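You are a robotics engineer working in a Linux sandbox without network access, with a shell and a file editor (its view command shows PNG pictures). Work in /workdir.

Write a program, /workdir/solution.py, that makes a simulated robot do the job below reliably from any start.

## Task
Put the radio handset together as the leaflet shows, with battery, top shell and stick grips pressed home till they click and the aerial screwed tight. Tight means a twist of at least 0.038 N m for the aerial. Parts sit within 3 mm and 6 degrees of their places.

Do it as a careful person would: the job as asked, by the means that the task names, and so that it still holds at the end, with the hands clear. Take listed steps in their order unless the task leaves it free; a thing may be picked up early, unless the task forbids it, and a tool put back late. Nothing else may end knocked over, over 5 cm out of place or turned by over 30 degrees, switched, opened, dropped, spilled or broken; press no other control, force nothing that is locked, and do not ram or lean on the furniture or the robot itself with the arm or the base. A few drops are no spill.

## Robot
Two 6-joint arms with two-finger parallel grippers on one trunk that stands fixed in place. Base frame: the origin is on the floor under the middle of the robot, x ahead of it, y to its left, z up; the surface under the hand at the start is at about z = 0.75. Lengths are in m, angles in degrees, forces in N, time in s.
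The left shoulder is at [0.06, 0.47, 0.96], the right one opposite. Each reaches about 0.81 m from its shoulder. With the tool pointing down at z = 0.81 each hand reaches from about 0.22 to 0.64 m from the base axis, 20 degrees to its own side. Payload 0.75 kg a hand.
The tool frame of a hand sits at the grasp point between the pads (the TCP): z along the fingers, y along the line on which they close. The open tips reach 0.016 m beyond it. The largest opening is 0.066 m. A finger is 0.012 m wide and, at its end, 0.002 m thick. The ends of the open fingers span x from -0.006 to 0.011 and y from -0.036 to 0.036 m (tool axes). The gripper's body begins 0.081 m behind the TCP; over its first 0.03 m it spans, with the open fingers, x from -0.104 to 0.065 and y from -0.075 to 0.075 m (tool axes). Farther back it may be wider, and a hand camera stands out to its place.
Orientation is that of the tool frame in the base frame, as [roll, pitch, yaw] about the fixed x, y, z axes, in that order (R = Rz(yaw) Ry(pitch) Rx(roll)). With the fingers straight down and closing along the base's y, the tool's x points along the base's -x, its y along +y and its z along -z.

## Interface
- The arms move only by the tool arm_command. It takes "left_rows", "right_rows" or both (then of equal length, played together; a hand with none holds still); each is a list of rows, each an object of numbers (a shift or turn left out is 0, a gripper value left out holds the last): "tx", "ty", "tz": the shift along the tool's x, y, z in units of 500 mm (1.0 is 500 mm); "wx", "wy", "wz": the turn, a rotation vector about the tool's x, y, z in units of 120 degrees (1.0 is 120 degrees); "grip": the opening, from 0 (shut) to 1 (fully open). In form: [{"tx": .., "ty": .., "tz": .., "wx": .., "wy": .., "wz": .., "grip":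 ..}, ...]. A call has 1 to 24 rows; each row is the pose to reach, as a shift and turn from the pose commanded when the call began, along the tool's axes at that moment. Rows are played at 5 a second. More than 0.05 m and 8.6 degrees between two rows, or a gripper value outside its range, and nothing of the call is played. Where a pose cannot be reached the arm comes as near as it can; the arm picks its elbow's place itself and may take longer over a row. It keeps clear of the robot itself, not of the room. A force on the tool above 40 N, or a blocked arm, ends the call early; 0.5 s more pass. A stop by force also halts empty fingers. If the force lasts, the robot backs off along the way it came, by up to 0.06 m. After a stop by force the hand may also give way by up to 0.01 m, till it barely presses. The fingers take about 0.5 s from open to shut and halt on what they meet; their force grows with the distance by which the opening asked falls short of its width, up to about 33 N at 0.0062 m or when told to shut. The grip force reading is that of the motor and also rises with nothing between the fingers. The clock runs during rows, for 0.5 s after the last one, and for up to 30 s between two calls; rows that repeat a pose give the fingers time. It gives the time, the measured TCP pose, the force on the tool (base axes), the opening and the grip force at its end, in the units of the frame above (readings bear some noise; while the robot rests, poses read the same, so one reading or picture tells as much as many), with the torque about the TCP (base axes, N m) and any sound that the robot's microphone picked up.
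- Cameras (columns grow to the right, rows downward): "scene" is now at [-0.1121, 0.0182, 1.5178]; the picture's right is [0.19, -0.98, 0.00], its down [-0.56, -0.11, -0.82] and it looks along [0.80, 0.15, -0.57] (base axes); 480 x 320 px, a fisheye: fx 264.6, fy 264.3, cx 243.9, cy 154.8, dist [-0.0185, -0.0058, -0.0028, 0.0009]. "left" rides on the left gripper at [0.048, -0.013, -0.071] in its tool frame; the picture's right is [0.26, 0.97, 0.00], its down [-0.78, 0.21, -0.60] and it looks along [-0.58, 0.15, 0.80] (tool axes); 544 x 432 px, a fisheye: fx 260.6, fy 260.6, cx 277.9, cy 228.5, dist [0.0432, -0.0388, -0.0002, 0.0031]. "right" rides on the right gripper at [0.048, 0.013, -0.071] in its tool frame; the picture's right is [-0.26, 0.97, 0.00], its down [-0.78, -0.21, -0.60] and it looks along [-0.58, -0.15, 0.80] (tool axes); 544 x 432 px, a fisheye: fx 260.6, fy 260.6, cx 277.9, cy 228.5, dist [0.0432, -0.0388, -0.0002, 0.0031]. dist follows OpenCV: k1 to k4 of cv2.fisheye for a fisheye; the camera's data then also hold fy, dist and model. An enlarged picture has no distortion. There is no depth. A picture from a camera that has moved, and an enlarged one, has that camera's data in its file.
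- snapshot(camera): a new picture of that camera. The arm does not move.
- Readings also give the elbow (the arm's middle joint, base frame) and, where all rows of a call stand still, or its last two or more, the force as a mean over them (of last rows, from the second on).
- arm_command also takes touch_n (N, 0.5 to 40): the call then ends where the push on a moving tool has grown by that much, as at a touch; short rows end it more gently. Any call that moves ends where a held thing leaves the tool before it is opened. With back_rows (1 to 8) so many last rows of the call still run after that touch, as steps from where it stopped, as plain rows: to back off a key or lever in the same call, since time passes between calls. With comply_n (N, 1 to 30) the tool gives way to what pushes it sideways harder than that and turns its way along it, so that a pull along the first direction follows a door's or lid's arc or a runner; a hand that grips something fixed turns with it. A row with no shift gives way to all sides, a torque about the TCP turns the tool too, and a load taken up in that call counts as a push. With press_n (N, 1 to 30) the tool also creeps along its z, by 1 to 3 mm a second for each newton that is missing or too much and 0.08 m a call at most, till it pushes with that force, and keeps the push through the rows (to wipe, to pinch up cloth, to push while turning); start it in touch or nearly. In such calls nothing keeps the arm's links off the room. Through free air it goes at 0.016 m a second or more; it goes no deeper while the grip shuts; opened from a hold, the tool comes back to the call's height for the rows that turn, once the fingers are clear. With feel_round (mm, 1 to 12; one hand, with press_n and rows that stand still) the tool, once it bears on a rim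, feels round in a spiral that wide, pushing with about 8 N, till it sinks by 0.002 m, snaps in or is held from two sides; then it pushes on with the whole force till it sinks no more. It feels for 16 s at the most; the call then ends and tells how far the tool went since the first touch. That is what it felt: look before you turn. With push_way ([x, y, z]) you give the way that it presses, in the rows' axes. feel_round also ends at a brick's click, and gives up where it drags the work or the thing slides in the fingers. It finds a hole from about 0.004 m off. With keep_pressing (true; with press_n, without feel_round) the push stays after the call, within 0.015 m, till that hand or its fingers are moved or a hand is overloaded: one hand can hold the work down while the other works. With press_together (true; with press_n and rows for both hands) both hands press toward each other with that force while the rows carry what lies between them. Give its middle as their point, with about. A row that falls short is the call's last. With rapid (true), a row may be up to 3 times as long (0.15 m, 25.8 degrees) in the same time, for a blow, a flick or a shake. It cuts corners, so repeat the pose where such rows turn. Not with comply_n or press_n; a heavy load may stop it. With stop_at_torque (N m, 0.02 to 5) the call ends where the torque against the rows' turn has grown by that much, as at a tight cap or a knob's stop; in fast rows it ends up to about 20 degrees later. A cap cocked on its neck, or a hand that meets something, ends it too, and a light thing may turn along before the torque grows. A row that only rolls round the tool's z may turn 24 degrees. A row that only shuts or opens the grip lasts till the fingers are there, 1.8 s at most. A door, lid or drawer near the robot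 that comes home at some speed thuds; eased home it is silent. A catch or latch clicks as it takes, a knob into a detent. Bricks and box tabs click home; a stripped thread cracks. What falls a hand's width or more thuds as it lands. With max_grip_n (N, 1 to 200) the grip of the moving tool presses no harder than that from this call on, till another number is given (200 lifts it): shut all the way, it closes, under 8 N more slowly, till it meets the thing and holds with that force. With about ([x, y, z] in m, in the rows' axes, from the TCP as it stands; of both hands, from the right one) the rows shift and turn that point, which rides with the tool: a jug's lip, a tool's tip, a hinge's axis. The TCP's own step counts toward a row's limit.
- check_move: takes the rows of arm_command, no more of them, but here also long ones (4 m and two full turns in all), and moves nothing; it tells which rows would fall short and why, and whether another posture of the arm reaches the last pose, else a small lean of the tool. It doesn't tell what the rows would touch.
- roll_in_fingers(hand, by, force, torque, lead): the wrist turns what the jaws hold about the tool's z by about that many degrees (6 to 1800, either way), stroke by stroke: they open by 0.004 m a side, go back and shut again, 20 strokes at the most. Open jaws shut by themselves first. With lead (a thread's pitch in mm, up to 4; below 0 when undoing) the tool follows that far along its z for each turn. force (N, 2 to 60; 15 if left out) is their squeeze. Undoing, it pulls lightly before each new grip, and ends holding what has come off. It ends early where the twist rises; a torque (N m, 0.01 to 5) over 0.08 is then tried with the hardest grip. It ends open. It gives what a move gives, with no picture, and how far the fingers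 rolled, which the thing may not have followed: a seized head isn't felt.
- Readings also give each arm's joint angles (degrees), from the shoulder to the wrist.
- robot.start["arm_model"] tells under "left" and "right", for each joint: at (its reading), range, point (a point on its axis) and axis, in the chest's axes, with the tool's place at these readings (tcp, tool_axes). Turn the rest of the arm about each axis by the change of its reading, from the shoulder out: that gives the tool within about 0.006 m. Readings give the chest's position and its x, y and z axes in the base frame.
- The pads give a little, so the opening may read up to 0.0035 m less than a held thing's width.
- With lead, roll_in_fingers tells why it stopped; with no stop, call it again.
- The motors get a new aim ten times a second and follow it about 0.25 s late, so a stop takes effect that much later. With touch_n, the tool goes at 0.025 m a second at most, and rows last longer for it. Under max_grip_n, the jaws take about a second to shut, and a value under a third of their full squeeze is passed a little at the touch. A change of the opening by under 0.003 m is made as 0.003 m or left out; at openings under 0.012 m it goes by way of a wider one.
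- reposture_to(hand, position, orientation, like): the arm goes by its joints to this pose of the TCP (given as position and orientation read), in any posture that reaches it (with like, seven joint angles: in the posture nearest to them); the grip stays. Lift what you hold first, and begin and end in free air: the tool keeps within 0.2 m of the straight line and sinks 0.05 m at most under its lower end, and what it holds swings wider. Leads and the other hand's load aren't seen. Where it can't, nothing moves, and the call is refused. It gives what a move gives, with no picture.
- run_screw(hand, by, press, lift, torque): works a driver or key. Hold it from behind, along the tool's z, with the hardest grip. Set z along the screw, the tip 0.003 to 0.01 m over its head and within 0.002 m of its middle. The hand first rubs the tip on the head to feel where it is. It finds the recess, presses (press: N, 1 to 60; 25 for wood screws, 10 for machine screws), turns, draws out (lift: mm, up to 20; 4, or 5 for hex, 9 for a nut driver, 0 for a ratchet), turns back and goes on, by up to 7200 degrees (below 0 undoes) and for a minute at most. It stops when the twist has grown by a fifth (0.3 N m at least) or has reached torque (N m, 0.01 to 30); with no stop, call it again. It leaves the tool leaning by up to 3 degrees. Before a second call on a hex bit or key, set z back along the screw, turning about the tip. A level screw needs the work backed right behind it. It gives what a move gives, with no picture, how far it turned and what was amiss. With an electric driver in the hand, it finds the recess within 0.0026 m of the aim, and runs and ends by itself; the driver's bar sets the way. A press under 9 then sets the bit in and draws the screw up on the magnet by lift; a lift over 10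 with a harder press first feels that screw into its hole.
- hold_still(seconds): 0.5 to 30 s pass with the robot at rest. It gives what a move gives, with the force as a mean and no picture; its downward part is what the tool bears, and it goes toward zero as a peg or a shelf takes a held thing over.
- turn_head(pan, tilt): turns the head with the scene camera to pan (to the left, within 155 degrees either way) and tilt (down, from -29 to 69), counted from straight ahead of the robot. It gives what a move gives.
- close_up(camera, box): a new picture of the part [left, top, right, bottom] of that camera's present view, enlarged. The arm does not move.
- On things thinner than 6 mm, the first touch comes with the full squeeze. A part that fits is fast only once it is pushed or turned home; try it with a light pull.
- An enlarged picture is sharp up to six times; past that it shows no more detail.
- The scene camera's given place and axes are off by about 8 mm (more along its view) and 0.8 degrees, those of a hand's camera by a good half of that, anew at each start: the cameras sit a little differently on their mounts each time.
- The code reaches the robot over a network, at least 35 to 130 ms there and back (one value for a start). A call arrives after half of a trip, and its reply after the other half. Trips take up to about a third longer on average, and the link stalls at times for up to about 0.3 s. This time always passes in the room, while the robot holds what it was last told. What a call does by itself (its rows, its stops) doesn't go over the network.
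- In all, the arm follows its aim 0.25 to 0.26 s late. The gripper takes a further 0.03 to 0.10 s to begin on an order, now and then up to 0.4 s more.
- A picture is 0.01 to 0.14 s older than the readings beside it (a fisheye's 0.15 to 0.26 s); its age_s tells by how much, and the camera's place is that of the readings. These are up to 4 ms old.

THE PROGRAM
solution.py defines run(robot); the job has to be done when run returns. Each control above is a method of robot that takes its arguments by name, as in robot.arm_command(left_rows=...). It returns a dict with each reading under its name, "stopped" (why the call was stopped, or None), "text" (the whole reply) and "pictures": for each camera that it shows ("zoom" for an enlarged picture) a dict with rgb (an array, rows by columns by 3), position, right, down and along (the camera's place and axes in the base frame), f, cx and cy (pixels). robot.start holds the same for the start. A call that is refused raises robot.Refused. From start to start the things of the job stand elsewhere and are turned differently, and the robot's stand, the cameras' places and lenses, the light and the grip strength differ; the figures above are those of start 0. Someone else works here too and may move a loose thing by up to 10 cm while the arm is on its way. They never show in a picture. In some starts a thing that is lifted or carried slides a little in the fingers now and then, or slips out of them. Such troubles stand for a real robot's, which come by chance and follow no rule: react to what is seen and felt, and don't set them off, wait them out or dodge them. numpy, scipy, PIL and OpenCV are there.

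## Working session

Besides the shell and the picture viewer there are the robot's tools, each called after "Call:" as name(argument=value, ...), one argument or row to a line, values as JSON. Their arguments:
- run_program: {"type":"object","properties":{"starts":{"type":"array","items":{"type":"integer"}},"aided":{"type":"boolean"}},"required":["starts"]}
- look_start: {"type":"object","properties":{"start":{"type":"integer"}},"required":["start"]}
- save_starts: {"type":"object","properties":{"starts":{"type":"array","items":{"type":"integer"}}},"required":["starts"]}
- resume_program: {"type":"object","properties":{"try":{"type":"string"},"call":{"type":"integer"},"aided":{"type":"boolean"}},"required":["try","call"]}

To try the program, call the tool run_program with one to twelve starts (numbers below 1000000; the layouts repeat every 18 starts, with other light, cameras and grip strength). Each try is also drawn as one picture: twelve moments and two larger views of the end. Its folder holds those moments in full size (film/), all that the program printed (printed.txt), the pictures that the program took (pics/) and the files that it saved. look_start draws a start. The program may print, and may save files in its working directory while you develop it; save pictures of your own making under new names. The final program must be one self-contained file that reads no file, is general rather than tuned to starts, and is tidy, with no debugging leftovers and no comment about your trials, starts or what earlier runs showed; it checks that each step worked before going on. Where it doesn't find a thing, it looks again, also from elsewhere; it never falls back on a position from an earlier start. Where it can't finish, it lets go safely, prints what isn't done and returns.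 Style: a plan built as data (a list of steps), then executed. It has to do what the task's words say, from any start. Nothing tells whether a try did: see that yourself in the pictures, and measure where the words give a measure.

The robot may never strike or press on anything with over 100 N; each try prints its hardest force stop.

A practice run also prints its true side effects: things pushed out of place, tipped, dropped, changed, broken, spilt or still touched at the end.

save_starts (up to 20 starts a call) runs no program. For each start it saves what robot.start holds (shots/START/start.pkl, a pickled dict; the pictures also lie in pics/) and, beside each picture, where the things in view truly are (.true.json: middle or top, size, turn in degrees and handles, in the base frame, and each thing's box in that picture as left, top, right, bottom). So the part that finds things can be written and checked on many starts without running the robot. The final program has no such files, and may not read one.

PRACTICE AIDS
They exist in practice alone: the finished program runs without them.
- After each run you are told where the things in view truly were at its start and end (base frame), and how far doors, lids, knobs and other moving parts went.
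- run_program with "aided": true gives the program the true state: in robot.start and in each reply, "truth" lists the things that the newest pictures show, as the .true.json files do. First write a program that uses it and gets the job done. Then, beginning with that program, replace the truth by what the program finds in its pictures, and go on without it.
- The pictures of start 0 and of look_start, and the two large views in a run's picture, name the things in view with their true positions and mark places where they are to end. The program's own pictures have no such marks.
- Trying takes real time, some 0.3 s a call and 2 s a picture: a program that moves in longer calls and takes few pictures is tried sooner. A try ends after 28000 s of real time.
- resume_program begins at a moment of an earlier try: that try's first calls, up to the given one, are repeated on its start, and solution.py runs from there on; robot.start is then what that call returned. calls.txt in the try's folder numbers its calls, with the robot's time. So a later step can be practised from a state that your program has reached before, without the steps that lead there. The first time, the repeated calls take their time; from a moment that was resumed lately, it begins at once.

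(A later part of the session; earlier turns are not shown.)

```bash
cd /workdir/dev; cat world.py; sed -n 270,298p job.py; cat t63.py
```

```text
from plan import *


# ---------------------------------------------------------------- finding things

WOODS = [(1, 1, 1), (0.7, 0.63, 0.39), (0.85, 0.65, 0.48)]


def block(xs, ys, zs):
    return np.array([(x, y, z) for x in xs for y in ys for z in zs])


def wood_colour(shots, fixture):
    """The colour that the board has in these pictures of one camera."""
    spots = carry(fixture, block(np.linspace(-0.13, 0.11, 25), np.linspace(-0.25, 0.25, 50), (0,)))
    colours = np.concatenate([shot.sample(shot.project(spots)[None])[0][shot.inside(shot.project(spots))] for shot in shots])
    return np.median(colours[colours[:, 1] >= np.median(colours[:, 1]) * 0.75], axis=0)


@functools.lru_cache(32)
def tinted(shot, tint, glare=1.15):
    """Where the picture has this tint, lit or in shade. What is more than glare times as bright as a wood is not that wood."""
    shares = shot.smooth / shot.wood
    hue, brightness = unit(shares), np.linalg.norm(shares, axis=-1)
    rivals = np.max([hue @ unit(wood) * (brightness < glare * np.linalg.norm(wood)) for wood in WOODS], axis=0)
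    least = min((1 + (unit(WOODS) @ unit(tint)).max()) / 2, 0.98)
    least, darkest, brightest = (0.97, 0.27, 1.5) if max(tint) < 0.5 else (np.maximum(rivals, least), 0.13, 2)
    brightness = brightness / np.linalg.norm(tint)
    return (hue @ unit(tint) > least) & (brightness > darkest) & (brightness < brightest)


def landed(part, T, eye, ground):
    """The pose at which the part meets the ground when it is slid along the line of sight."""
    sight = unit(carry(T, part.middle) - eye)
    trials = pose(R=T[:3, :3]) + np.zeros((200, 1, 1))
    trials[:, :3, 3] = T[:3, 3] + np.linspace(-0.06, 0.04, 200)[:, None] * sight
    above = np.cumprod(ground.room(trials, part.centre[None], 0) > 0)
    return trials[np.argmax(np.arange(200) * above * (ground.room(trials, part.cloud, 0) > 0))]


def levelled(part, T):
    """The pose without a small tilt, which a part that lies flat cannot have."""
    up = T[2, :3]
    rest = max((rpy(*rest)[2] for rest in part.rests), key=lambda axis: axis @ up)
    lying = rest if abs(rest[2]) > 0.5 or not part.is_round else np.r_[unit(up[:2]) * np.linalg.norm(rest[:2]), rest[2]]
    if lying @ up < math.cos(math.radians(10 if part.is_round else 3.5 if part.overhangs else 6)):
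        return T
    return T @ pose(part.centre, turn(np.cross(lying, up))) @ pose(-part.centre)


def grid_over(part, T, shot):
    """Pixels that cover the part at pose T, and the area that each stands for."""
    corners = shot.project(carry(T, part.corners))
    low, high = np.maximum(corners.min(0), 0), np.minimum(corners.max(0), shot.size - 1)
    pitch = max(1, int(math.sqrt(np.prod(np.maximum(high - low, 0)) / 1500) + 0.5))
    pixels = np.stack(np.meshgrid(*[np.arange(int(a), b, pitch, dtype=int) for a, b in zip(low, high)]), -1).reshape(-1, 2)
    return pixels[part.coloured(T, shot, pixels)], pitch ** 2


def shows(part, T, shot):
    """The share of the part at pose T that has its colour in the picture."""
    pixels, _ = grid_over(part, T, shot)
    return tinted(shot, part.tint)[pixels[:, 1], pixels[:, 0]].mean() if len(pixels) > 10 else 0.0


def in_view(part, T, shot):
    """The share of the part at pose T that lies within the picture."""
    return shot.inside(shot.project(carry(T, part.cloud))).mean()


def back_to_front(part, T, shot):
    """Whether the part's blanks lie at the other end than they would at pose T."""
    if part.is_round:
        return False
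    colour, both, shares = tinted(shot, part.tint), (T, part.reversed(T)), []
    for one, other in (both, both[::-1]):
        pixels, _ = grid_over(part, one, shot)
        pixels = pixels[~part.coloured(other, shot, pixels)]
        shares.append(colour[pixels[:, 1], pixels[:, 0]].sum() / (len(pixels) + 10))
    return shares[1] > shares[0] + 0.12


def overlap(part, T, shot, patch):
    """How well the part at pose T matches a patch of its colour, from 0 to 1. It may take in other patches too."""
    pixels, area = grid_over(part, T, shot)
    own, others = patch[pixels[:, 1], pixels[:, 0]], tinted(shot, part.tint)[pixels[:, 1], pixels[:, 0]]
    return (own | others).sum() * area / max((~own).sum() * area + patch.sum(), 1)


def patches(part, shot, ground):
    """The patches of the part's colour that could be the part."""
    scale = shot.f / (shot.T[2, 3] - TABLE) * abs(shot.T[2, 2])
    taken = np.zeros(shot.rgb.shape[:2], bool)
    for glare in (1.15, np.inf):
        mask = tinted(shot, part.tint, glare) & ~taken
        joined = cv2.morphologyEx(mask.astype(np.uint8), cv2.MORPH_CLOSE, np.ones((2 * int(0.002 * scale) + 1,) * 2))
        count, labels, stats, centres = cv2.connectedComponentsWithStats(joined)
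        for k in range(1, count):
            spot = shot.on_level(centres[k], TABLE + 0.022)
            area = stats[k, cv2.CC_STAT_AREA] * (np.linalg.norm(spot - shot.T[:3, 3]) / shot.f) ** 2
            if 0.25 < area / part.area < 2 and ground.within_bounds(spot):
                taken |= labels == k
                yield mask & (labels == k)


def identify(part, shot, patch, ground):
    """The score and pose of the part's best fit to a patch. In doubt, the part stands upright and leans on nothing."""
    def scored(T, share, _, odds=1.0):
        return odds * share * in_view(part, T, shot) * overlap(part, T, shot, patch) * (1.0 if T[2, 2] > 0.85 else 0.87), T

    def leaning(poses, angle):
        tilted = [pose(carry(T, part.centre), turn(np.r_[way, 0]) @ T[:3, :3]) @ pose(-part.centre) for T in poses for way in circle(math.radians(angle), pieces=8)]
        starts = [start for T in tilted for start in candidates(part.shape, T, shot, (), 0.008, keep=1)]
        return [scored(*refine(part.shape, T, [shot], stiffness=belief(3, 10), scales=(3, 2, 1)), 0.9) for T in starts]

    def best(fits):
        return max(fits, key=lambda f: f[0], default=(0.0, None))

    eye, spot = shot.T[:3, 3], shot.on_level(np.argwhere(patch).mean(0)[::-1], TABLE + 0.022)
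    stiffness, fits, ends = belief(3, 6 if part.overhangs else 2, 10), [], []
    for attitudes in part.attitudes:
        guesses = []
        for R in attitudes:
            T = landed(part, pose(spot - R @ part.centre, R), eye, ground)
            pixels, _ = grid_over(part, T, shot)
            if len(pixels):
                guesses.append(shifted(T, spot - shot.on_level(pixels.mean(0), TABLE + 0.022)))
        guesses = sorted(guesses, key=lambda T: -overlap(part, T, shot, patch))[:2 if fits and not part.is_round else 4]
        fits += [scored(*refine(part.shape, T, [shot], stiffness=stiffness, scales=scales)) for T in guesses for scales in ((4, 2, 1), (2, 1))]
        if fits and not ends and not part.is_round:
            ends = [best(fits)[1], part.reversed(best(fits)[1])]
            fits += [scored(*locate(part.shape, T, [shot], reach=0.014, rolls=(-4, 0, 4), stiffness=stiffness, keep=2)) for T in ends]
    if ends and 0.15 < best(fits)[0] < 0.7:
        fits += leaning(ends + [best(fits)[1]], 20)
        fits += leaning([best(fits)[1], part.reversed(best(fits)[1])], 7)
    score, T = best(fits)
    return score, T if T is None else landed(part, T, eye, ground)


def fallen(part, shot, patch, ground):
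    """The score and pose of a slender part that lies with its body in the patch, from the edges that lead away from there."""
    spot = shot.on_level(np.argwhere(patch).mean(0)[::-1], TABLE + 0.022)
    lying, near = pose(R=rpy(*part.rests[1])) @ pose(-part.centre), np.linspace(-0.006, 0.006, 9)
    guess = sweep(Shape().add(part.shape, lying), shot, spot[0] + near, spot[1] + near, spot[2], range(0, 360, 2)) @ lying
    T, share, _ = refine(part.shape, guess, [shot], stiffness=belief(3, 6), scales=(4, 2, 1))
    return (in_view(part, T, shot) == 1) * share * min(3 * overlap(part, T, shot, patch), 0.8), landed(part, T, shot.T[:3, 3], ground)


class Bench:
    """What is where on the table. The lower shell, as the head camera finds it, fixes the frame for both arms."""

    def __init__(self, rig):
        self.rig, self.parts, self.seated = rig, loose_parts(), {}
        self.board, self.pegs, self.blocks, self.shell, self.leaflet = board_shape(), pegs_shape(), blocks_shape(), lower_shell_shape(), []
        self.head = self.fixture = self.wood = None
        self.correction = np.eye(4)

    def handset(self, without=None, blocks=True):
        """The shape of the handset as far as it is put together."""
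        shape = Shape().add(self.shell, np.eye(4))
        for part, place in self.seated.items():
            if part is not without:
                shape.add(part.shape, place)
        return shape.add(self.blocks, np.eye(4)) if blocks else shape

    def look(self, points, margin=0):
        picture = self.rig.enlarge("scene", self.head, points, margin)
        return Shot(picture, self.correction @ camera_pose(picture), self.wood)

    def halves(self, fixture):
        return [self.look(carry(fixture, block((-0.2, 0.2), ys, (0,)))) for ys in ((-0.08, 0.36), (-0.42, 0.06))]

    def outskirts(self):
        return [self.look(block(xs, (y, y + 0.35), (TABLE,))) for xs in ((0.2, 0.5), (0.45, 0.75)) for y in (-0.62, -0.32, -0.02, 0.28)]

    def find_fixture(self, pan, tilt):
        """Find the board and the leaflet with the head turned this way."""
        self.rig.call("turn_head", pan=pan, tilt=tilt)
        self.head, self.correction = camera_pose(self.rig.call("snapshot", camera="scene")["pictures"]["scene"]), np.eye(4)
        wide, height = self.look(block((0.2, 0.75), (-0.5, 0.7), (TABLE, 1.0))), TABLE + BOARD_HEIGHT * MM
        T = sweep(self.board, wide, np.arange(0.27, 0.6, 0.006), np.arange(-0.25, 0.25, 0.006), height, range(-30, 31, 3))
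        T = locate(self.board, T, [wide], stiffness=belief(12, 1, 3))[0]
        both = self.handset().add(self.board, np.eye(4))
        T, share, _ = locate(both, T, self.halves(T), reach=0.07, ranges=(0.97, 1, 1.03), stiffness=belief(20, 1, 3), keep=4)
        if share < 0.5:
            return False
        eye = wide.T[:3, 3]
        upright = pose(eye, turn(np.cross(T[:3, 2], UP))) @ pose(-eye)
        self.correction = pose((height - (upright @ T)[2, 3]) * UP) @ upright
        self.fixture, wide.T = self.correction @ T, self.correction @ wide.T
        self.wood, shape = wood_colour([wide], self.fixture), leaflet_shape()
        xs, ys = self.fixture[0, 3] + np.arange(0.18, 0.36, 0.006), self.fixture[1, 3] + np.arange(0.2, 0.55, 0.006)
        self.leaflet = [(shape, sweep(shape, wide, xs, ys, TABLE, range(-16, 17, 2)))]
        return True

    def ground(self):
        return Relief([(self.board, self.fixture), (self.handset(), self.fixture)], self.fixture)

    def loose(self):
        return [part for part in self.parts.values() if part not in self.seated]

    def relief(self, without=None):
        things = [(shape, self.fixture) for shape in (self.board, self.pegs, self.handset(without))] + self.leaflet
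        return Relief(things + [(p.shape, p.pose) for p in self.loose() if p is not without and p.pose is not None], self.fixture)

    def sightings(self, part, shots, ground, fit=identify):
        """Scores and poses of what may be the part, best first, leaving out what is known to be another part."""
        others = np.array([carry(p.pose, p.centre) for p in self.parts.values() if p is not part and p.pose is not None
                           and (p not in self.seated or unit(p.tint) @ unit(part.tint) > 0.97)]).reshape(-1, 3)
        found = []
        for shot in shots:
            eye = shot.T[:3, 3]
            for score, T in (fit(part, shot, patch, ground) for patch in patches(part, shot, ground)):
                if score > 0.15 and (np.linalg.norm(np.cross(others - eye, unit(carry(T, part.centre) - eye)), axis=1) > 0.009).all():
                    found.append((score, T))
        return sorted(found, key=lambda f: -f[0])

    def find(self, part, shots, look):
        """Find the part in the pictures and confirm it in a closer one."""
        ground, part.pose = self.ground(), None
        for fit in (identify, fallen) if part.slender else (identify,):
            for _, rough in self.sightings(part, shots, ground, fit)[:3]:
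                for score, T in self.sightings(part, [look(carry(rough, part.corners), 5)], ground, fit):
                    if score > (0.4 if part.is_round else 0.45) and part.apart(T, rough) < 0.04:
                        part.pose = part.squared(levelled(part, T))
                        return True
        return False

    def survey(self):
        """Find every loose part that is not where it was last seen."""
        shots = self.halves(self.fixture)
        for part in self.loose():
            if part.pose is not None and max(shows(part, part.pose, shot) for shot in shots) < 0.4:
                part.pose = None
        for part in self.loose():
            if part.pose is None:
                self.find(part, shots, self.look)

    def seat(self, part, place):
        part.pose, self.seated[part] = self.fixture @ place, place

    def unseat(self, part):
        part.pose = None
        del self.seated[part]

    def release(self):
        part, arm = self.part, self.arm
        part.pose = part.squared(arm.tool @ self.held)
        arm.grip(release_opening(self.width))
        self.part = self.held = None
        self.go(raised(arm.tool, approach_height(part, part.pose)))

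    def set_down(self, goal, place):
        """Lower the held part onto the board with the tool at place. It comes to rest at goal."""
        arm, part = self.arm, self.part
        self.travel(raised(place, 0.02))
        self.regard([arm.look(carry(arm.tool @ self.held, part.corners), 20)])
        point = carry(self.held, part.centre)
        tool = raised(place, self.bench.fixture[2, 3] - carry(place @ self.held, part.corners)[:, 2].min())
        self.go(raised(tool, 0.004))
        arm.lower(point, 0.0015 - arm.miss(tool, point)[2])
        self.release()
        part.pose = goal

    def put_aside(self):
        """Set the held part down on the board, just as it is held."""
        part, relief = self.part, self.bench.relief(self.part)
        rests = rest_poses(part, self.bench.fixture, relief)
        found = [grasps(self.arm, part, inv(self.held)[None], T, relief, 0.04, release_opening(self.width)) for T in rests]
        cost, goal, place = min(((c[0], T, tools[0]) for T, (c, tools) in zip(rests, found)), key=lambda f: f[0], default=(np.inf,) * 3)
        if not np.isfinite(cost):
            raise Failure(f"there is no room to set the {part.name} down")
        self.set_down(goal, place)
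import glob,re,pickle,sys,types
from job import *
np.set_printoptions(precision=0,suppress=True,linewidth=200)
S={0:(.365,.1),3:(.365,.1),4:(.365,.1),5:(.365,.1),14:(.365,.1),1:(.365,0),2:(.365,0),6:(.415,0),7:(.365,.05),10:(.365,.05),16:(.365,.05),17:(.365,.05),8:(.365,-.05),13:(.365,-.05),9:(.415,.05),11:(.465,.1),12:(.415,-.05),15:(.465,-.05)}
start=pickle.load(open(sorted(glob.glob('/workdir/shots/*/start.pkl'))[0],'rb'))
logs={}
for d in sorted(glob.glob('/workdir/runs/03[67]_*')+glob.glob('/workdir/runs/04*')): logs[int(d.split('start')[1])%18]=d
def bench_for(n):
    rig=Rig(types.SimpleNamespace(start=start)); b=Bench(rig); b.fixture=pose((*S[n],0.764))
    for l in open(logs[n]+'/log.txt'):
        m=re.search(r'find (.*?) \(array\(\[(.*?)\]\), array\(\[(.*?)\]\)',l)
        if m and b.parts[m[1]].pose is None:
            p,r=(np.array([float(x) for x in m[k].split(',')]) for k in (2,3)); b.parts[m[1]].pose=b.fixture@pose(p*MM,rpy(*r))
    b.leaflet=[(leaflet_shape(),pose((S[n][0]+0.25,S[n][1]+0.385,TABLE)))]
    return rig,b
if __name__=='__main__':
  for n in sorted(logs):
    rig,b=bench_for(n); out=[]
    for st in PLAN[:-1]:
        part=b.parts[st.part]
        if part.pose is None: out.append('?'); continue
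        for k in range(4):
            m=next_move(rig.arms,part,b.fixture@st.place,st.entry*MM,b.fixture,b.relief(part))
            if m is None: out.append(st.part[:3]+':NONE'); break
            el=[np.degrees(m.arm.joints_for(T)[2]-m.arm.linkage.bend) for T in (m.pick,m.place)]
            if min(el)<48 or not m.last or m.cost>3: out.append('%s:%s%s c%.1f el%.0f/%.0f ln%.0f/%.0f'%(st.part[:3],m.arm.side[0],'' if m.last else '>',m.cost,*el,*[np.degrees(np.arccos(-T[2,2])) for T in (m.pick,m.place)]))
            part.pose=m.goal
            if m.last: break
        b.seat(part,st.place)
    print(n,' | '.join(out))
  l=rig.arms[0].linkage; print(l.upper,l.fore,l.hand,np.degrees(l.bend))
```

```bash
cd /workdir/dev; cat arm.py; cat dbg.py; cat l; cat zf.py | head -40
```

```text
from shapes import *


# ---------------------------------------------------------------- arms

def about(axis, angle):
    """Turns about the y (1) or z (2) axis, for one angle or many."""
    a, b = (axis + 1) % 3, (axis + 2) % 3
    R = np.zeros(np.shape(angle) + (3, 3))
    R[..., axis, axis] = 1
    R[..., a, a] = R[..., b, b] = np.cos(angle)
    R[..., b, a] = np.sin(angle)
    R[..., a, b] = -R[..., b, a]
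    return R


class Linkage:
    """Kinematics of one arm: base turn, shoulder, elbow and a three-joint wrist."""

    def __init__(self, model, chest):
        point, at = np.array(model["point"]), np.radians(model["at"])
        upper = point[3] - point[1]
        outward = about(2, at[0] * model["axis"][0][2])[:, 0]
        self.shoulder = point[1] + chest
        self.upper, self.fore = np.linalg.norm(upper), np.linalg.norm(point[5] - point[3])
        self.hand = np.linalg.norm(model["tcp"] - point[5])
        self.bend = math.atan2(upper @ outward, upper[2]) - at[1]

    def forward(self, q):
        base = about(2, q[0])
        fore = base @ about(1, q[1] + q[2])
        R = fore @ about(2, q[3]) @ about(1, q[4]) @ about(2, q[5])
        elbow = self.shoulder + base @ about(1, q[1] + self.bend)[:, 2] * self.upper
        return pose(elbow + fore[:, 2] * self.fore + R[:, 2] * self.hand, R)

    def wrist(self, T):
        return T[..., :3, 3] - self.hand * T[..., :3, 2] - self.shoulder

    def inverse(self, T):
        """Joint angles for one pose or many."""
        x, y, z = np.moveaxis(self.wrist(T), -1, 0)
        cosine = (x * x + y * y + z * z - self.upper ** 2 - self.fore ** 2) / (2 * self.upper * self.fore)
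        base, elbow = np.arctan2(y, x), np.arccos(np.clip(cosine, -1, 1))
        lift = np.arctan2(np.hypot(x, y), z) - np.arctan2(self.fore * np.sin(elbow), self.upper + self.fore * np.cos(elbow))
        M = about(1, -lift - elbow) @ about(2, -base) @ T[..., :3, :3]
        return np.stack([base, lift - self.bend, elbow + self.bend, np.arctan2(M[..., 1, 2], M[..., 0, 2]),
                         np.arccos(np.clip(M[..., 2, 2], -1, 1)), np.arctan2(M[..., 2, 1], -M[..., 2, 0])], -1)


def lens_pixels(lens, T, points):
    """Where points fall in the full fisheye picture of a camera at pose T."""
    local = carry(inv(T), np.atleast_2d(points))
    radius = np.maximum(np.hypot(local[:, 0], local[:, 1]), 1e-9)
    angle = np.arctan2(radius, local[:, 2])
    bent = angle * (1 + sum(k * angle ** (2 * n + 2) for n, k in enumerate(lens["dist"])))
    return local[:, :2] * (bent / radius)[:, None] * (lens["f"], lens["fy"]) + (lens["cx"], lens["cy"])


def eased(rows):
    """Shares of a way, one for each row, slower at both ends."""
    speeds = [0.5] + [1.0] * int(rows - 0.001) + [0.5, 0.2] if rows > 0.5 else [1.0, 0.5] if rows > 0.1 else [1.0]
    return np.cumsum(speeds) / sum(speeds)


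class Failure(Exception):
    """A move did not work and has to be begun anew."""


class Rig:
    """The robot and its latest readings."""

    def __init__(self, robot):
        self.robot, self.readings, self.clicks = robot, dict(robot.start), 0
        self.arms = [Arm(self, "left"), Arm(self, "right")]

    def call(self, name, **arguments):
        try:
            reply = getattr(self.robot, name)(**arguments)
        except self.robot.Refused as refusal:
            raise Failure(f"the robot refused a call ({refusal})")
        self.readings.update(reply)
        self.clicks += sum(reply["text"].count(sound) for sound in ("snap", "click"))
        return reply

    def enlarge(self, camera, T, points, margin):
        """An enlarged picture round the points, from a camera believed to be at pose T."""
        lens = self.robot.start["pictures"][camera]
        size = np.array(lens["rgb"].shape[1::-1])
        pixels = np.clip(lens_pixels(lens, T, points), 0, size)
        half = np.maximum(np.ptp(pixels, axis=0) / 2 + margin, 35)
        middle = np.clip((pixels.min(0) + pixels.max(0)) / 2, 35, size - 35)
        box = np.r_[np.maximum(middle - half, 0), np.minimum(middle + half, size)]
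        return self.call("close_up", camera=camera, box=[int(v) for v in box])["pictures"]["zoom"]


FRICTION = np.radians([0.3, 0.75, 0.48, 0.2, 0.13, 0.27])
STIFFNESS = np.array([70, 265, 227, 40, 37, 25])
SAG = np.array([0, -0.015, -0.008, 0, 0, 0])


class Arm:
    """One arm, moved by its joint angles, with friction and the errors of its readings allowed for."""

    def __init__(self, rig, side):
        start = rig.robot.start
        self.rig, self.side = rig, side
        self.linkage = Linkage(start["arm_model"][side], np.array(start["chest position"]))
        self.aim, self.opening, self.anchored = self.read(), OPENING, False
        self.mount = inv(self.aim) @ camera_pose(start["pictures"][side])
        self.errors, self.sightings, self.wood, self.barred = np.zeros((3, 6)), [], None, []
        self.bias, self.friction = np.zeros(6), FRICTION.copy()
        self.doubt = np.diag(np.r_[np.full(6, 0.01), 0.3 * FRICTION]) ** 2

    def reading(self, name):
        return self.rig.readings[f"{self.side}_{name}"]

    def read(self):
        return pose(self.reading("position"), rpy(*self.reading("orientation")))

    @property
    def q(self):
        return self.linkage.inverse(self.read())

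    @property
    def tool(self):
        return self.tool_at(self.q)

    @property
    def camera(self):
        return self.tool @ self.mount @ step(self.errors[2])

    def tool_at(self, q):
        return step(self.errors[0]) @ self.linkage.forward(q + self.errors[1])

    def joints_for(self, T):
        return self.linkage.inverse(inv(step(self.errors[0])) @ T) - self.errors[1]

    def calibrate(self, seen, fixture):
        """Fit the errors of the arm's foot, joints and camera to all sightings of the fixture."""
        self.sightings.append((self.q, inv(self.camera) @ seen))
        expected = np.r_[[0.012] * 3, [0.015] * 3, [0.03] * 6, [0.0003] * 3, [0.003] * 3]

        def misses(scaled):
            foot, joints, camera = (scaled * expected).reshape(3, 6)
            before, after = step(foot), self.mount @ step(camera)
            gaps = [gap(fixture, before @ self.linkage.forward(q + joints) @ after @ view) for q, view in self.sightings]
            return np.r_[np.ravel(np.array(gaps) / ([0.0005] * 3 + [0.005] * 3)), scaled]

        self.errors = (least_squares(misses, self.errors.ravel() / expected, loss="soft_l1", f_scale=2).x * expected).reshape(3, 6)

    def look(self, points, margin=12):
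        """An enlarged picture round the points from the hand's camera."""
        return Shot(self.rig.enlarge(self.side, self.camera, points, margin), self.camera, self.wood)

    def send(self, commands, **options):
        """Play joint commands as rows. Returns whether all of them were played."""
        poses, last = [], self.aim
        for q in commands:
            goal = self.linkage.forward(q)
            change = gap(last, goal)
            n = int(max(np.linalg.norm(change[:3]) / 0.049, np.linalg.norm(change[3:]) / math.radians(8.5))) + 1
            poses += [last @ step(change * (k + 1) / n) for k in range(n)]
            last = goal
        return all(self.play(poses[first:first + 24], **options) for first in range(0, len(poses), 24))

    def play(self, poses, **options):
        rows = [dict(zip(("tx", "ty", "tz", "wx", "wy", "wz"), (gap(self.aim, T) * ([2] * 3 + [1.5 / np.pi] * 3)).round(7).tolist()),
                     grip=self.opening / OPENING) for T in poses]
        reply = self.rig.call("arm_command", **{self.side + "_rows": rows}, **options)
        if reply["stopped"] or "out of reach" in reply["text"]:
            self.aim, self.anchored = self.read(), False
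            self.doubt[:6, :6] += np.diag(FRICTION ** 2)
            return False
        self.aim = poses[-1]
        return True

    def anchor(self):
        """Name the commanded pose outright, in free air. At the start and after a stop it is known only roughly."""
        if not self.anchored:
            with contextlib.suppress(Failure):
                orientation = Rotation.from_matrix(self.aim[:3, :3]).as_euler("xyz", degrees=True)
                self.anchored = not self.rig.call("reposture_to", hand=self.side, position=self.aim[:3, 3].tolist(), orientation=orientation.tolist(),
                                                  like=list(self.reading("joint angles")))["stopped"]
                self.bias = SAG.copy()

    def grip(self, opening, **options):
        self.opening = min(opening, OPENING)
        self.play([self.aim] * 2, **options)
        return self.reading("width")

    def follow(self, path, free=True):
        """Go through the joint angles of path. Each joint is led by its friction and ends unloaded."""
        start = at = self.q
        way, commands = np.zeros(6), []
        for q in path:
            way, at = np.where(np.abs(q - at) > 0.0002, np.sign(q - at), way), q
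            commands.append(q + self.bias + way * self.friction)
        done = self.send(commands + commands[-1:] * 2 + [at + self.bias])
        if done and free:
            self.learn(at, way, np.linalg.norm(at - start))
        return done

    def learn(self, goal, way, travel):
        """Update the joints' bias and friction from where they came to rest. A joint that slipped unbidden has too much bias that way."""
        read, q = self.read(), self.q
        spread = self.linkage.inverse(np.array([read @ step(d) for d in np.diag([0.0003] * 3 + [0.002] * 3)])) - q
        noise = spread.T @ spread + np.diag(np.where(way, 0.0005, 1.0) ** 2)
        self.doubt[:6, :6] += np.eye(6) * ((0.004 * travel) ** 2 + 0.0001 ** 2)
        H = np.c_[np.eye(6), np.diag(way)]
        gain = self.doubt @ H.T @ np.linalg.inv(H @ self.doubt @ H.T + noise)
        short = np.clip(goal - q, -0.015, 0.015)
        change = gain @ short + np.r_[0.7 * (way == 0) * (short - np.clip(short, -0.0025, 0.0025)), np.zeros(6)]
        self.bias, self.friction = self.bias + change[:6], np.clip(self.friction + change[6:], 0.4 * FRICTION, 2 * FRICTION)
        self.doubt -= gain @ H @ self.doubt

    def line(self, T, pace=1.0, start=None):
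        """Joint angles that take the tool along a straight line to T, one for each row."""
        first, last = self.q if start is None else start, self.joints_for(T)
        A = self.tool_at(first)
        swing = turn_of(inv(A) @ T @ pose(R=about(2, first[5] - last[5])))
        rows = max(np.linalg.norm(T[:3, 3] - A[:3, 3]) / 0.04, (np.linalg.norm(swing) + abs(last[5] - first[5])) / 0.14) / pace
        shares = eased(rows)
        path = self.joints_for(np.array([pose(A[:3, 3] + s * (T[:3, 3] - A[:3, 3]), A[:3, :3] @ turn(s * swing)) for s in shares]))
        path[:, 5] = first[5] + shares * (last[5] - first[5])
        return list(path)

    def jacobian(self, q, point):
        """How a point of the tool frame shifts, and the tool turns, for each joint."""
        T = self.tool_at(q)
        others = [self.tool_at(q + d) for d in np.eye(6) * 1e-5]
        return np.array([np.r_[carry(U, point) - carry(T, point), turn_of(U @ inv(T))] for U in others]).T / 1e-5

    def finely(self, T, point):
        """Joint angles that bring a point of the tool frame to its place at pose T, leaving the coarsest joints at rest."""
        q, joints, weights = self.q, [1, 3, 4, 5], np.array([1, 1, 1, 0.01, 0.01, 0.04])
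        for _ in range(3):
            at = self.tool_at(q)
            miss = np.r_[carry(T, point) - carry(at, point), turn_of(T @ inv(at))]
            q[joints] += np.linalg.lstsq(self.jacobian(q, point)[:, joints] * weights[:, None], miss * weights, rcond=None)[0]
        return q

    def miss(self, T, point):
        return carry(T, point) - carry(self.tool, point)

    def nudge(self, T, point, free=True):
        q = self.q
        goal = self.finely(T, point)
        return self.follow([q + s * (goal - q) for s in eased(np.linalg.norm(self.miss(T, point)) / 0.008)], free)

    def steer(self, T, point, tolerance):
        """Aim with the wrist alone, until the shoulder alone could lower the point to its place at pose T."""
        for _ in range(5):
            q, goal = self.q, self.finely(T, point)
            goal[1] = q[1]
            aside = self.jacobian(q, point) @ (goal - q)
            if np.linalg.norm(aside[:2]) + 0.02 * abs(aside[5]) < tolerance:
                break
            self.follow([goal])

    def lower(self, point, depth, free=False):
        """Lower a point of the tool frame with the shoulder alone. Returns how far it fell short."""
        q, height = self.q, carry(self.tool, point)[2]
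        way = np.eye(6)[1] * -depth / self.jacobian(q, point)[2, 1]
        self.follow([q + share * way for share in eased(abs(depth) / 0.003)], free)
        return carry(self.tool, point)[2] - height + depth

    def spin(self, angle, stride=23):
        """Turn the last joint alone to this angle, by at most stride degrees in a row. Returns whether it got there."""
        way = math.radians(angle) - self.linkage.inverse(self.aim)[5]
        rows = int(abs(math.degrees(way)) / stride) + 1
        poses = [self.aim @ pose(R=about(2, way * (k + 1) / rows)) for k in range(rows)]
        return all(self.play(poses[first:first + 24]) for first in range(0, rows, 24))

    def drag(self, angle, halts):
        """Turn the last joint slowly to this angle. Returns the mean of the torques against the turn that are read at the halts."""
        torques = []
        for at in np.linspace(math.degrees(self.linkage.inverse(self.aim)[5]), angle, halts + 1)[1:]:
            if not self.spin(at, 12):
                raise Failure("the wrist was stopped in its turn")
            torques.append(-self.read()[:3, 2] @ self.reading("ft_torque"))
        return np.mean(torques)

    def relax(self):
        self.send([self.q + self.bias] * 2)

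    def push(self, q, point, forces):
        """Bear straight down through a point of the tool frame, with one of the forces in each row."""
        lead = -self.jacobian(q, point)[2] / STIFFNESS
        return self.send([q + self.bias + lead * force for force in forces])
import pickle,time,sys,traceback
np.set_printoptions(precision=1,suppress=True,linewidth=200)
FITS=[]; OUT=open('log.txt','w'); RIG=[None]
def say(*a): print('%6.1f'%(RIG[0].readings['time'] if RIG[0] else 0),*a,file=OUT,flush=True)
def g6(A,B): return gap(A,B)*([1e3]*3+[57.3]*3)
def pack(s): return {k:(list(v) if isinstance(v,list) else v) for k,v in vars(s).items()}
_locate=locate
def locate(shape,T,shots,screens=(),*a,**k):
    r=_locate(shape,T,shots,screens,*a,**k); who=sys._getframe(1).f_code.co_name
    if who=='identify': return r
    s=shots[0]; FITS.append(dict(who=who,shape=pack(shape),guess=T,fit=r[0],share=r[1],screens=[(pack(a),b,c) for a,b,c in screens],rgb=cv2.imencode('.png',s.rgb)[1],f=s.f,cx=s.centre[0],cy=s.centre[1],T=s.T.copy(),time=RIG[0].readings['time']))
    if who not in('regard','find_handset','<listcomp>','identify'): say('  fit',len(FITS)-1,who,'%.2f'%r[1],g6(T,r[0]))
    return r
_call=Rig.call
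def call(self,name,**k):
    RIG[0]=self; r=_call(self,name,**k)
    extra=[l for l in r['text'].split('\n') if any(w in l.lower() for w in('sound','click','thud','crack','stop','short','heard','roll')) and 'stops so far' not in l]
    if extra: say('  TEXT',name,' / '.join(extra)[:500])
    return r
Rig.call=call
def wrap(cls,name,f):
    old=getattr(cls,name)
    def new(self,*a,**k):
        r=old(self,*a,**k); f(self,r,*a,**k); return r
    setattr(cls,name,new)
def before(cls,name,f):
    old=getattr(cls,name)
    def new(self,*a,**k):
        f(self,*a,**k); return old(self,*a,**k)
    setattr(cls,name,new)
def truth(*names):
    if 'truth' not in RIG[0].readings: return
    T=RIG[0].call('snapshot',camera='scene')['truth']; T=T['things'] if isinstance(T,dict) else T
    say('  TRUTH',[(o['name'][:6],o['centre'],o.get('yaw'),o.get('tilt')) for o in T if any(n[-6:] in o['name'] for n in names)])
A3=lambda r:'%.1f %.1f %.1f'%(r[0]*1e3,r[1]*1e3,r[2])
wrap(Arm,'nudge',lambda s,r,T,p,*a:say('    n' if not a else '    d',s.miss(T,p)*1e3))
wrap(Arm,'push',lambda s,r,q,p,f:say('    push',f[-1],r,(carry(s.tool,p)-carry(s.tool_at(q),p))*1e3,'F',np.array(s.reading('wrist_force'))))
wrap(Arm,'grip',lambda s,r,o,**k:o or say('  grip %.1f -> %.1f  %.1f N'%(o*1e3,r*1e3,s.reading('grip_force'))))
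wrap(Hand,'watch',lambda s,r,st,*a:say('  watch',len(FITS)-2,'%.2f %.2f'%(FITS[-2]['share'],FITS[-1]['share']),FITS[-1]['who'][:4],g6(s.handset@st.place,s.arm.tool@s.held),'in hand',s.held[:3,3]*1e3))
wrap(Hand,'check',lambda s,r,*a:say('  CHECK',A3(r),'handset %.2f'%FITS[-2]['share']))
wrap(Bench,'find',lambda s,r,p,*a:say(' find',p.name,r and ((inv(s.fixture)@p.pose)[:3,3]*1e3,Rotation.from_matrix(p.pose[:3,:3]).as_euler('xyz',degrees=True))))
lean=lambda T:'%.0f'%np.degrees(np.arccos(np.clip(-T[2,2],-1,1)))
before(Hand,'pick',lambda s,p,m:say(' MOVE',s.arm.side,m.last,'%.1f'%m.cost,'lean',lean(m.pick),lean(m.place)))
for n in('set_down','put_aside','drop_low','press_home','scan','inspect','straddle','calibrate'): before(Hand,n,lambda s,*a,n=n:say(' >>',n,s.arm.side))
wrap(Hand,'straddle',lambda s,r,*a:(say('  lean',lean(s.arm.tool),np.degrees(s.arm.q)),truth('aerial'))); wrap(Hand,'stroke',lambda s,r,*a:truth('aerial','lower shell'))
wrap(Hand,'find_bead',lambda s,r,*a:say('  bead',(inv(s.handset)@np.r_[r,1])[:3]*1e3,'off',(r-carry(s.arm.tool,ON_AXIS))*1e3))
for n in('lay','click','screw','review'): before(Job,n,lambda s,p,st,n=n:say('=====',n,st.part,'cpu %.0f'%time.process_time()))
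wrap(Arm,'spin',lambda s,r,an,*a:0 and (say('    spun to %.0f w %.1f'%(np.degrees(s.q[5]),s.reading('width')*1e3),np.array(s.reading('wrist_force'))),truth('aerial','lower shell')))
wrap(Bench,'seat',lambda s,r,p,*a:truth(p.name,'lower shell'))
_init=Failure.__init__
def _f(self,*a): _init(self,*a); say('  FAILURE',*a,'@',sys._getframe(1).f_code.co_name,sys._getframe(2).f_code.co_name,sys._getframe(3).f_code.co_name)
Failure.__init__=_f
_follow=Arm.follow
def follow(s,path,free=True):
    q=s.q; r=_follow(s,path,free)
    say('      J',s.side[0],'plan',(path[-1]-q)*1e3,'err',(s.q-path[-1])*1e3,'b',s.bias*1e3,'f',s.friction*1e3,int(free)); return r
Arm.follow=follow
wrap(Arm,'lower',lambda s,r,p,dd,*a:say('    lower %.1f short %.1f'%(dd*1e3,r*1e3)))
wrap(Arm,'drag',lambda s,r,a,h:say('    drag %d %.3f'%(h,r)))
_straddle=Hand.straddle
def straddle(s,st,rise):
    bead=_straddle(s,st,rise)
    if rise>0.002:
        s.arm.spin(-60); e=s.arm.drag(60,HALTS); bead,t=s.stroke(st,bead,120,HALTS); say('  LOOSE %.3f'%(t-e)); s.arm.spin(0)
    return bead
Hand.straddle=straddle
_run=run
def run(robot):
    try: _run(robot)
    except Exception: say(traceback.format_exc()[-1200:]); print('CRASH')
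    finally: pickle.dump(dict(fits=FITS),open('log.pkl','wb'))
#!/bin/sh
for d in /workdir/runs/$1*; do echo "## $d"; grep -E "${3:-FAILURE|TEXT|>> [^c]|Error|File|REAL}" $d/log.txt | grep -v -E "heard: snap$|arm_command stops so far" | cut -c1-130 | head -${2:-14}; done
from fits import *
import os; SZ=int(os.environ.get("SZ",300)); COLS=int(os.environ.get("COLS",6)); PADS=int(os.environ.get("PADS",40))
ims=[]
for a in sys.argv[1:]:
    if 'start' in a: L=load(a)['fits']; continue
    im=None
    for i in a.rstrip('r').split('+'):
        e=L[int(i)]; shape,sh,scr=parts_of(e); im=bright(sh.rgb,0.7,2) if a.endswith('r') else overlay(shape,e['fit'],sh,scr,k=2,img=im)
    px=seen_edges(shape,e['fit'],sh,scr)[2]*2
    if not len(px): px=np.array([[0,0],im.shape[1::-1]])
    lo=np.maximum(px.min(0)-PADS,0).astype(int); hi=(px.max(0)+PADS).astype(int); im=im[lo[1]:hi[1],lo[0]:hi[0]]
    k=SZ/max(im.shape); im=cv2.resize(im,None,fx=k,fy=k,interpolation=cv2.INTER_CUBIC if k>1 else cv2.INTER_AREA)
    if sh.rgb.shape[0]!=480: im=np.ascontiguousarray(im[::-1,::-1])
    cv2.putText(im,a+' '+e['who']+' %.2f'%e['share'],(3,14),0,0.5,(255,255,0)); ims.append(im)
tile(ims,min(COLS,len(ims)),rot=False)
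```

```bash
cd /workdir/dev; grep -v "      J" ../runs/045_start548/log.txt | cut -c1-200 | head -90; cat ../runs/045_start548/printed.txt | tail -40 | cut -c1-250
```

```text
  12.4   fit 0 find_fixture 0.80 [-13.8   6.4  28.3   0.    1.4   0.5]
  12.4   fit 1 find_fixture 0.66 [ 15.5 -12.9 -24.8   0.1  -2.3   0.1]
  12.4 ===== click battery cpu 4
  12.4  find battery (array([-99.7, -30.1,   0.3]), array([ -0. ,   0. , 166.4]))
  12.4  find circuit board (array([ 35.8, 170.1,   6.9]), array([ 0. , -0. ,  0.6]))
  12.4  find lamp button (array([81.1, 92.5,  0.1]), array([-0., -0.,  0.]))
  12.4  find top shell (array([  64.8, -189.3,    0.6]), array([  0. ,   0. , 159.7]))
  12.4  find first stick grip (array([-115. ,   52.9,    0.4]), array([-0., -0.,  0.]))
  12.4  find second stick grip (array([ -77.4, -290.3,  -13.7]), array([0., 0., 0.]))
  12.4  find aerial (array([ -39.9, -222.6,    0.1]), array([-0., -0.,  0.]))
  12.4  >> calibrate right
  49.4   fit 2 find_fingers 0.93 [-3.5 -3.   4.1 -0.1 -0.2 -0. ]
  49.4   fit 3 calibrate 0.68 [ -1.5 -12.9  -1.   -1.5   0.1  -2.1]
  55.6   fit 4 calibrate 0.70 [-0.6  0.6 -0.2 -0.1  0.1  0.2]
  64.4   fit 5 calibrate 0.66 [-0.1  0.6  0.1  0.5  0.  -0.1]
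  70.6   fit 6 calibrate 0.63 [ 0.1 -0.  -0.2 -0.2 -0.5  0. ]
  70.6  MOVE right True 0.2 lean 5 5
  75.9   fit 7 sight 0.77 [-0.9 -0.4 -1.   0.5  2.5  0.1]
  80.1   fit 8 sight 0.66 [ 0.7  0.4  0.7  0.6 -2.5 -0.2]
  84.2     n [-0.   0.1  0.1]
  85.4   grip 0.0 -> 25.3  32.7 N
  87.8   TEXT arm_command stopped in row 8 (right hand): the held thing left the tool; the commanded pose is now the measured one
  87.8   FAILURE the arm was stopped on its way (stopped in row 8 (right hand): the held thing left the tool; the commanded pose is now the measured one) @ follow go pick
  99.1 ===== review battery cpu 40
  99.1 ===== click battery cpu 40
  99.1  find battery (array([-96.9, -32.1,   0.4]), array([  0. ,   0. , 152.1]))
  99.1  MOVE right True 0.3 lean 5 5
 112.3   fit 9 sight 0.08 [  8.9 -13.6  -2.    1.3   0.3  11.1]
 112.3   FAILURE the battery is not where it was @ sight pick new
 122.6 ===== review battery cpu 49
 122.6 ===== click battery cpu 49
 122.6  find battery (array([-104.3, -107.8,    0.8]), array([ -0. ,   0. , 152.6]))
 122.6  MOVE right True 0.3 lean 5 5
 135.4   fit 10 sight 0.77 [-2.1 -0.3 -1.5  0.7  2.5 -0.4]
 139.7   fit 11 sight 0.70 [-0.2 -0.8 -0.4 -1.2  1.1  0. ]
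 143.7     n [0.8 1.2 0.5]
 145.2     n [-0.8 -1.2 -2.1]
 146.8     n [ 0.7 -0.6 -0.8]
 148.5   grip 0.0 -> 25.5  33.0 N
 154.9   TEXT arm_command stopped in row 15 (right hand): the held thing left the tool; the commanded pose is now the measured one
 154.9   FAILURE the arm was stopped on its way (stopped in row 15 (right hand): the held thing left the tool; the commanded pose is now the measured one) @ follow travel insert
 166.8 ===== review battery cpu 59
 166.8 ===== click battery cpu 59
 166.8  find battery (array([-54.3, -27.8,  21.1]), array([-79. , -59.6, -26.9]))
 166.8   FAILURE no hand can take the battery where it lies @ bring click new
 177.2 ===== review battery cpu 67
 177.2 ===== click battery cpu 67
 177.2  find battery (array([-54.4, -28. ,  21.4]), array([-81.1, -60.1, -24.5]))
 177.2   FAILURE no hand can take the battery where it lies @ bring click new
 186.4 ===== review battery cpu 75
 186.4 ===== click battery cpu 75
 186.4  find battery (array([-54.3, -27.8,  21.1]), array([-79. , -59.6, -26.9]))
 186.4   FAILURE no hand can take the battery where it lies @ bring click new
 196.7 ===== review battery cpu 83
 196.7 ===== click battery cpu 83
 196.7  find battery (array([-54.3, -27.8,  21.1]), array([-79. , -59.7, -26.9]))
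 196.7   FAILURE no hand can take the battery where it lies @ bring click new
 206.2 ===== review battery cpu 90
 206.2 ===== click battery cpu 90
 206.2  find battery (array([-54.3, -27.8,  21.1]), array([-79. , -59.5, -27. ]))
 206.2   FAILURE no hand can take the battery where it lies @ bring click new
 218.1 ===== review battery cpu 100
 218.1 ===== click battery cpu 100
 218.1  find battery (array([-54.2, -27.8,  21. ]), array([-79. , -59.8, -26.9]))
 218.1   FAILURE no hand can take the battery where it lies @ bring click new
 229.8 ===== review battery cpu 109
 229.8 ===== click battery cpu 109
 229.8  find battery (array([-54.5, -27.7,  21.5]), array([-79. , -59.7, -26.9]))
 229.8   FAILURE no hand can take the battery where it lies @ bring click new
click battery: the arm was stopped on its way (stopped in row 8 (right hand): the held thing left the tool; the commanded pose is now the measured one)
click battery: the battery is not where it was
click battery: the arm was stopped on its way (stopped in row 15 (right hand): the held thing left the tool; the commanded pose is now the measured one)
click battery: no hand can take the battery where it lies
click battery: no hand can take the battery where it lies
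click battery: no hand can take the battery where it lies
click battery: no hand can take the battery where it lies
click battery: no hand can take the battery where it lies
click battery: no hand can take the battery where it lies
click battery: no hand can take the battery where it lies
Not done: click battery, lay circuit board, lay lamp button, click top shell, click first stick grip, click second stick grip, lay aerial, screw aerial
```

```bash
cd /workdir/dev; cat shapes.py | sed -n 1,160p; ls ../runs/045_start548/pics | tail -5
```

```text
from geo import *


# ---------------------------------------------------------------- the parts, in mm, turned as the leaflet shows them

BOARD = outline(250, 520, centre=(-10, 0))
BOARD_HEIGHT = 14
TABLE = 0.75


def board_shape():
    """The board with its two rails."""
    shape = Shape(8)
    shape.prism(BOARD, -BOARD_HEIGHT, 0, foot=False)
    for y in (148, 192):
        shape.prism(outline(48, 6, centre=(35, y)), 0, 8)
    return shape


def pegs_shape():
    shape = Shape(8)
    for centre in ((-75, -127), (-75, -172), (-40, -222)):
        shape.prism(outline(5, 5, centre=centre), 0, 7)
    return shape


def blocks_shape():
    """The blocks that hold the lower shell on the board, with a little play."""
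    shape = Shape(2)
    for side in (1, -1):
        for centre, size in [((side * 33.3, y), (10.9, 21.7)) for y in (57.9, 0, -57.9)] + [((0, side * 86.2), (21.7, 10.9))]:
            shape.prism(outline(*size, centre=centre), 0, 8.45)
            shape.ring(2.2, 9, centre)
    return shape


def lower_shell_shape():
    shape = Shape(2)
    outer, inner = outline(54, 160, 9.1), outline(48.9, 154.9, 6.5)
    for k in range(len(outer)):
        wall = np.array([outer[k - 1], outer[k], inner[k], inner[k - 1]])
        shape.solid(np.r_[level(wall, 0), level(wall, 13.7)])
    shape.solid(np.r_[level(inner, 0), level(inner, 2.8)])
    for corners, z in ((outer, 13.7), (inner, 13.7), (inner, 2.8), (outer, 0)):
        shape.loop(corners, z)
    for side in (1, -1):
        shape.turned([(4, 2.8), (4, 10.8), (1.96, 10.8), (1.96, 15.75)], (side * 13, -21 + side * 34))
        shape.turned([(3, 2.8), (3, 10.8)], (-side * 13, -21 + side * 34))
        for y in (29.2, 67.6):
            shape.prism(outline(1.85, 9.5, centre=(side * 14.5, y)), 2.8, 6.7)
        for y in (22, -66):
            shape.prism(outline(3.4, 8.1, centre=(side * 22.7, y)), 2.8, 16)
    shape.prism(outline(30.8, 2.5, centre=(0, 23)), 2.8, 6.7)
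    shape.turned([(4.45, 2.8), (4.45, 25.3), (2, 25.3), (2, 33.8), (1.2, 35)], (0, -69), rings=(0, 1, 2, 3))
    return shape


def battery_shape():
    shape = Shape(1.5)
    core = outline(24, 42.8, centre=(0, -1.6))
    shape.solid(np.concatenate([level(outline(24 + 2 * r, 42.8 + 2 * r, r, (0, -1.6), 2), 8.5 + side * z)
                                for r, z in ((1, 7.5), (0.7, 8.2), (0.01, 8.5)) for side in (1, -1)]))
    for k in range(4):
        for a, b in (((*core[k - 1], 1), (*core[k], 1)), ((*core[k - 1], 16), (*core[k], 16)), ((*core[k], 1), (*core[k], 16))):
            shape.cone(a, b, 1, 1)
    shape.line((-12, 11.85, 17), (12, 11.85, 17))
    shape.path([(-12.8, 11.85, 16.8), (-12.8, 20.6, 16.8), (12.8, 20.6, 16.8), (12.8, 11.85, 16.8)])
    for x, radius in ((-6.3, 2.9), (6.3, 3.7)):
        shape.add(round_shape([(radius, 20.8), (radius, 24)], rings=(1,), spacing=1.5), pose((x * MM, 0, 8.5 * MM), rpy(-90)))
    return shape


def circuit_board_shape():
    shape = Shape(1.5)
    shape.prism(outline(38, 80, 2.66, pieces=2), 0, 1.6, foot=False)
    for side in (1, -1):
        centre = (0, side * 22.95)
        shape.ring(2.24, 1.6, (side * 13, side * 34))
        shape.prism(outline(15.2, 15.2, centre=centre), 1.6, 11.8, foot=False)
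        shape.prism(outline(3.8, 9.75, centre=(-9.5, centre[1])), 2.3, 10.95)
        shape.ring(4.96, 12.1, centre)
        shape.turned([(2.2, 14.5), (2.2, 28.25), (1.3, 29.15)], centre, rings=(1, 2))
    shape.prism(outline(6.8, 6.8), 1.6, 4.1)
    shape.turned([(2, 4.1), (2, 10.2)])
    shape.prism(outline(5, 18, centre=(13.45, 0)), 1.6, 3.3, foot=False)
    shape.turned([(2.5, 1.6), (2.5, 9.1)], (-13.95, -12))
    return shape


def top_shell_shape():
    shape = Shape(2)
    shape.prism(outline(54, 160, 9), 0, 13.6)
    shape.loop(outline(29.9, 56, centre=(0, 45.2)), 13.6)
    for y in (2, -44):
        shape.ring(9.9, 14.1, (0, y))
        shape.ring(6.15, 14.1, (0, y))
    shape.ring(6.35, 13.6, (0, -21))
    shape.ring(2.5, 13.6, (0, -69))
    return shape


def round_shape(profile, rings=None, spacing=1.0):
    """A body of which no picture tells the turn about its axis."""
    shape = Shape(spacing)
    shape.turned(profile, rings=rings)
    shape.freedoms = 5
    return shape


def bead_shape():
    """The top of the aerial, round the middle of its bead."""
    return round_shape([(2, -14), (2, -2.3), (3.3, -2.3), (3.3, 2.2), (0.9, 3.7)], (2, 3), 0.5)


def leaflet_shape():
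    """A card that leans back on its stand."""
    shape = Shape(8)
    face = [(-92, -210, 0), (56, -210, 265), (56, 210, 265), (-92, 210, 0)]
    shape.path(face + face[:1])
    shape.solid(face + [(96, -210, 0), (96, 210, 0)])
    return shape


# ---------------------------------------------------------------- the hand, in mm in the tool frame

OPENING = 0.066
PAD = np.array([2.9, 0, 13.8]) * MM
FINGER_TIP = np.array([(8.2, -0.1, 16.45), (-1.65, -0.15, 16.3), (-1.6, 1.5, 17.5), (7.9, 1.5, 17.5)])
FINGER_WAIST = np.array([(15.35, 3.95, -21.7), (-15.2, 3.6, -21.7), (-15, 18.4, -21.7), (15.75, 18.4, -21.7)])
FINGER_WINDOW = np.array([(-5.45, 3.8, -21.7), (1.9, 1.7, -1.2), (5.85, 3.8, -21.7)])
HAND_BODY = [((-36, 36), (-77, 77), (-135, -80)), ((-105, -36), (-26, 26), (-150, -78)), ((28, 67), (-32, 32), (-115, -58)),
             ((-45, 45), (-45, 45), (-220, -135))]


def fingers_shape(opening):
    shape = Shape(1)
    root = 2 * FINGER_WAIST - FINGER_TIP
    for side in (1, -1):
        tip, waist, window, far = ((p + (0, opening / MM / 2, 0)) * (1, side, 1) for p in (FINGER_TIP, FINGER_WAIST, FINGER_WINDOW, root))
        shape.solid(np.r_[tip, far])
        shape.path([waist[1], tip[1], tip[0], tip[3], waist[3]])
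        shape.path(window)
    return shape


def finger_points(opening):
    """Points on the outside of both fingers."""
    corners = [FINGER_TIP + share * (FINGER_WAIST - FINGER_TIP) for share in np.r_[0:0.5:0.1, 0.5:2.5:0.25]]
    points = np.concatenate([c + share * (np.roll(c, 1, 0) - c) for c in corners for share in (0, 0.33, 0.67)])
    points[:, 1] = np.minimum(points[:, 1], 30) + opening / MM / 2
    return np.r_[points, points * (1, -1, 1)] * MM


def body_points():
    """Points on the outside of the gripper's body and wrist."""
    points = []
    for box in HAND_BODY:
        grid = np.stack(np.meshgrid(*[np.linspace(a, b, int((b - a) / 14) + 2) for a, b in box]), -1).reshape(-1, 3)
        points.append(grid[((grid == np.min(box, 1)) | (grid == np.max(box, 1))).any(1)])
    return np.concatenate(points) * MM
128_zoom.png
129_zoom.json
129_zoom.png
130_zoom.json
130_zoom.png
```

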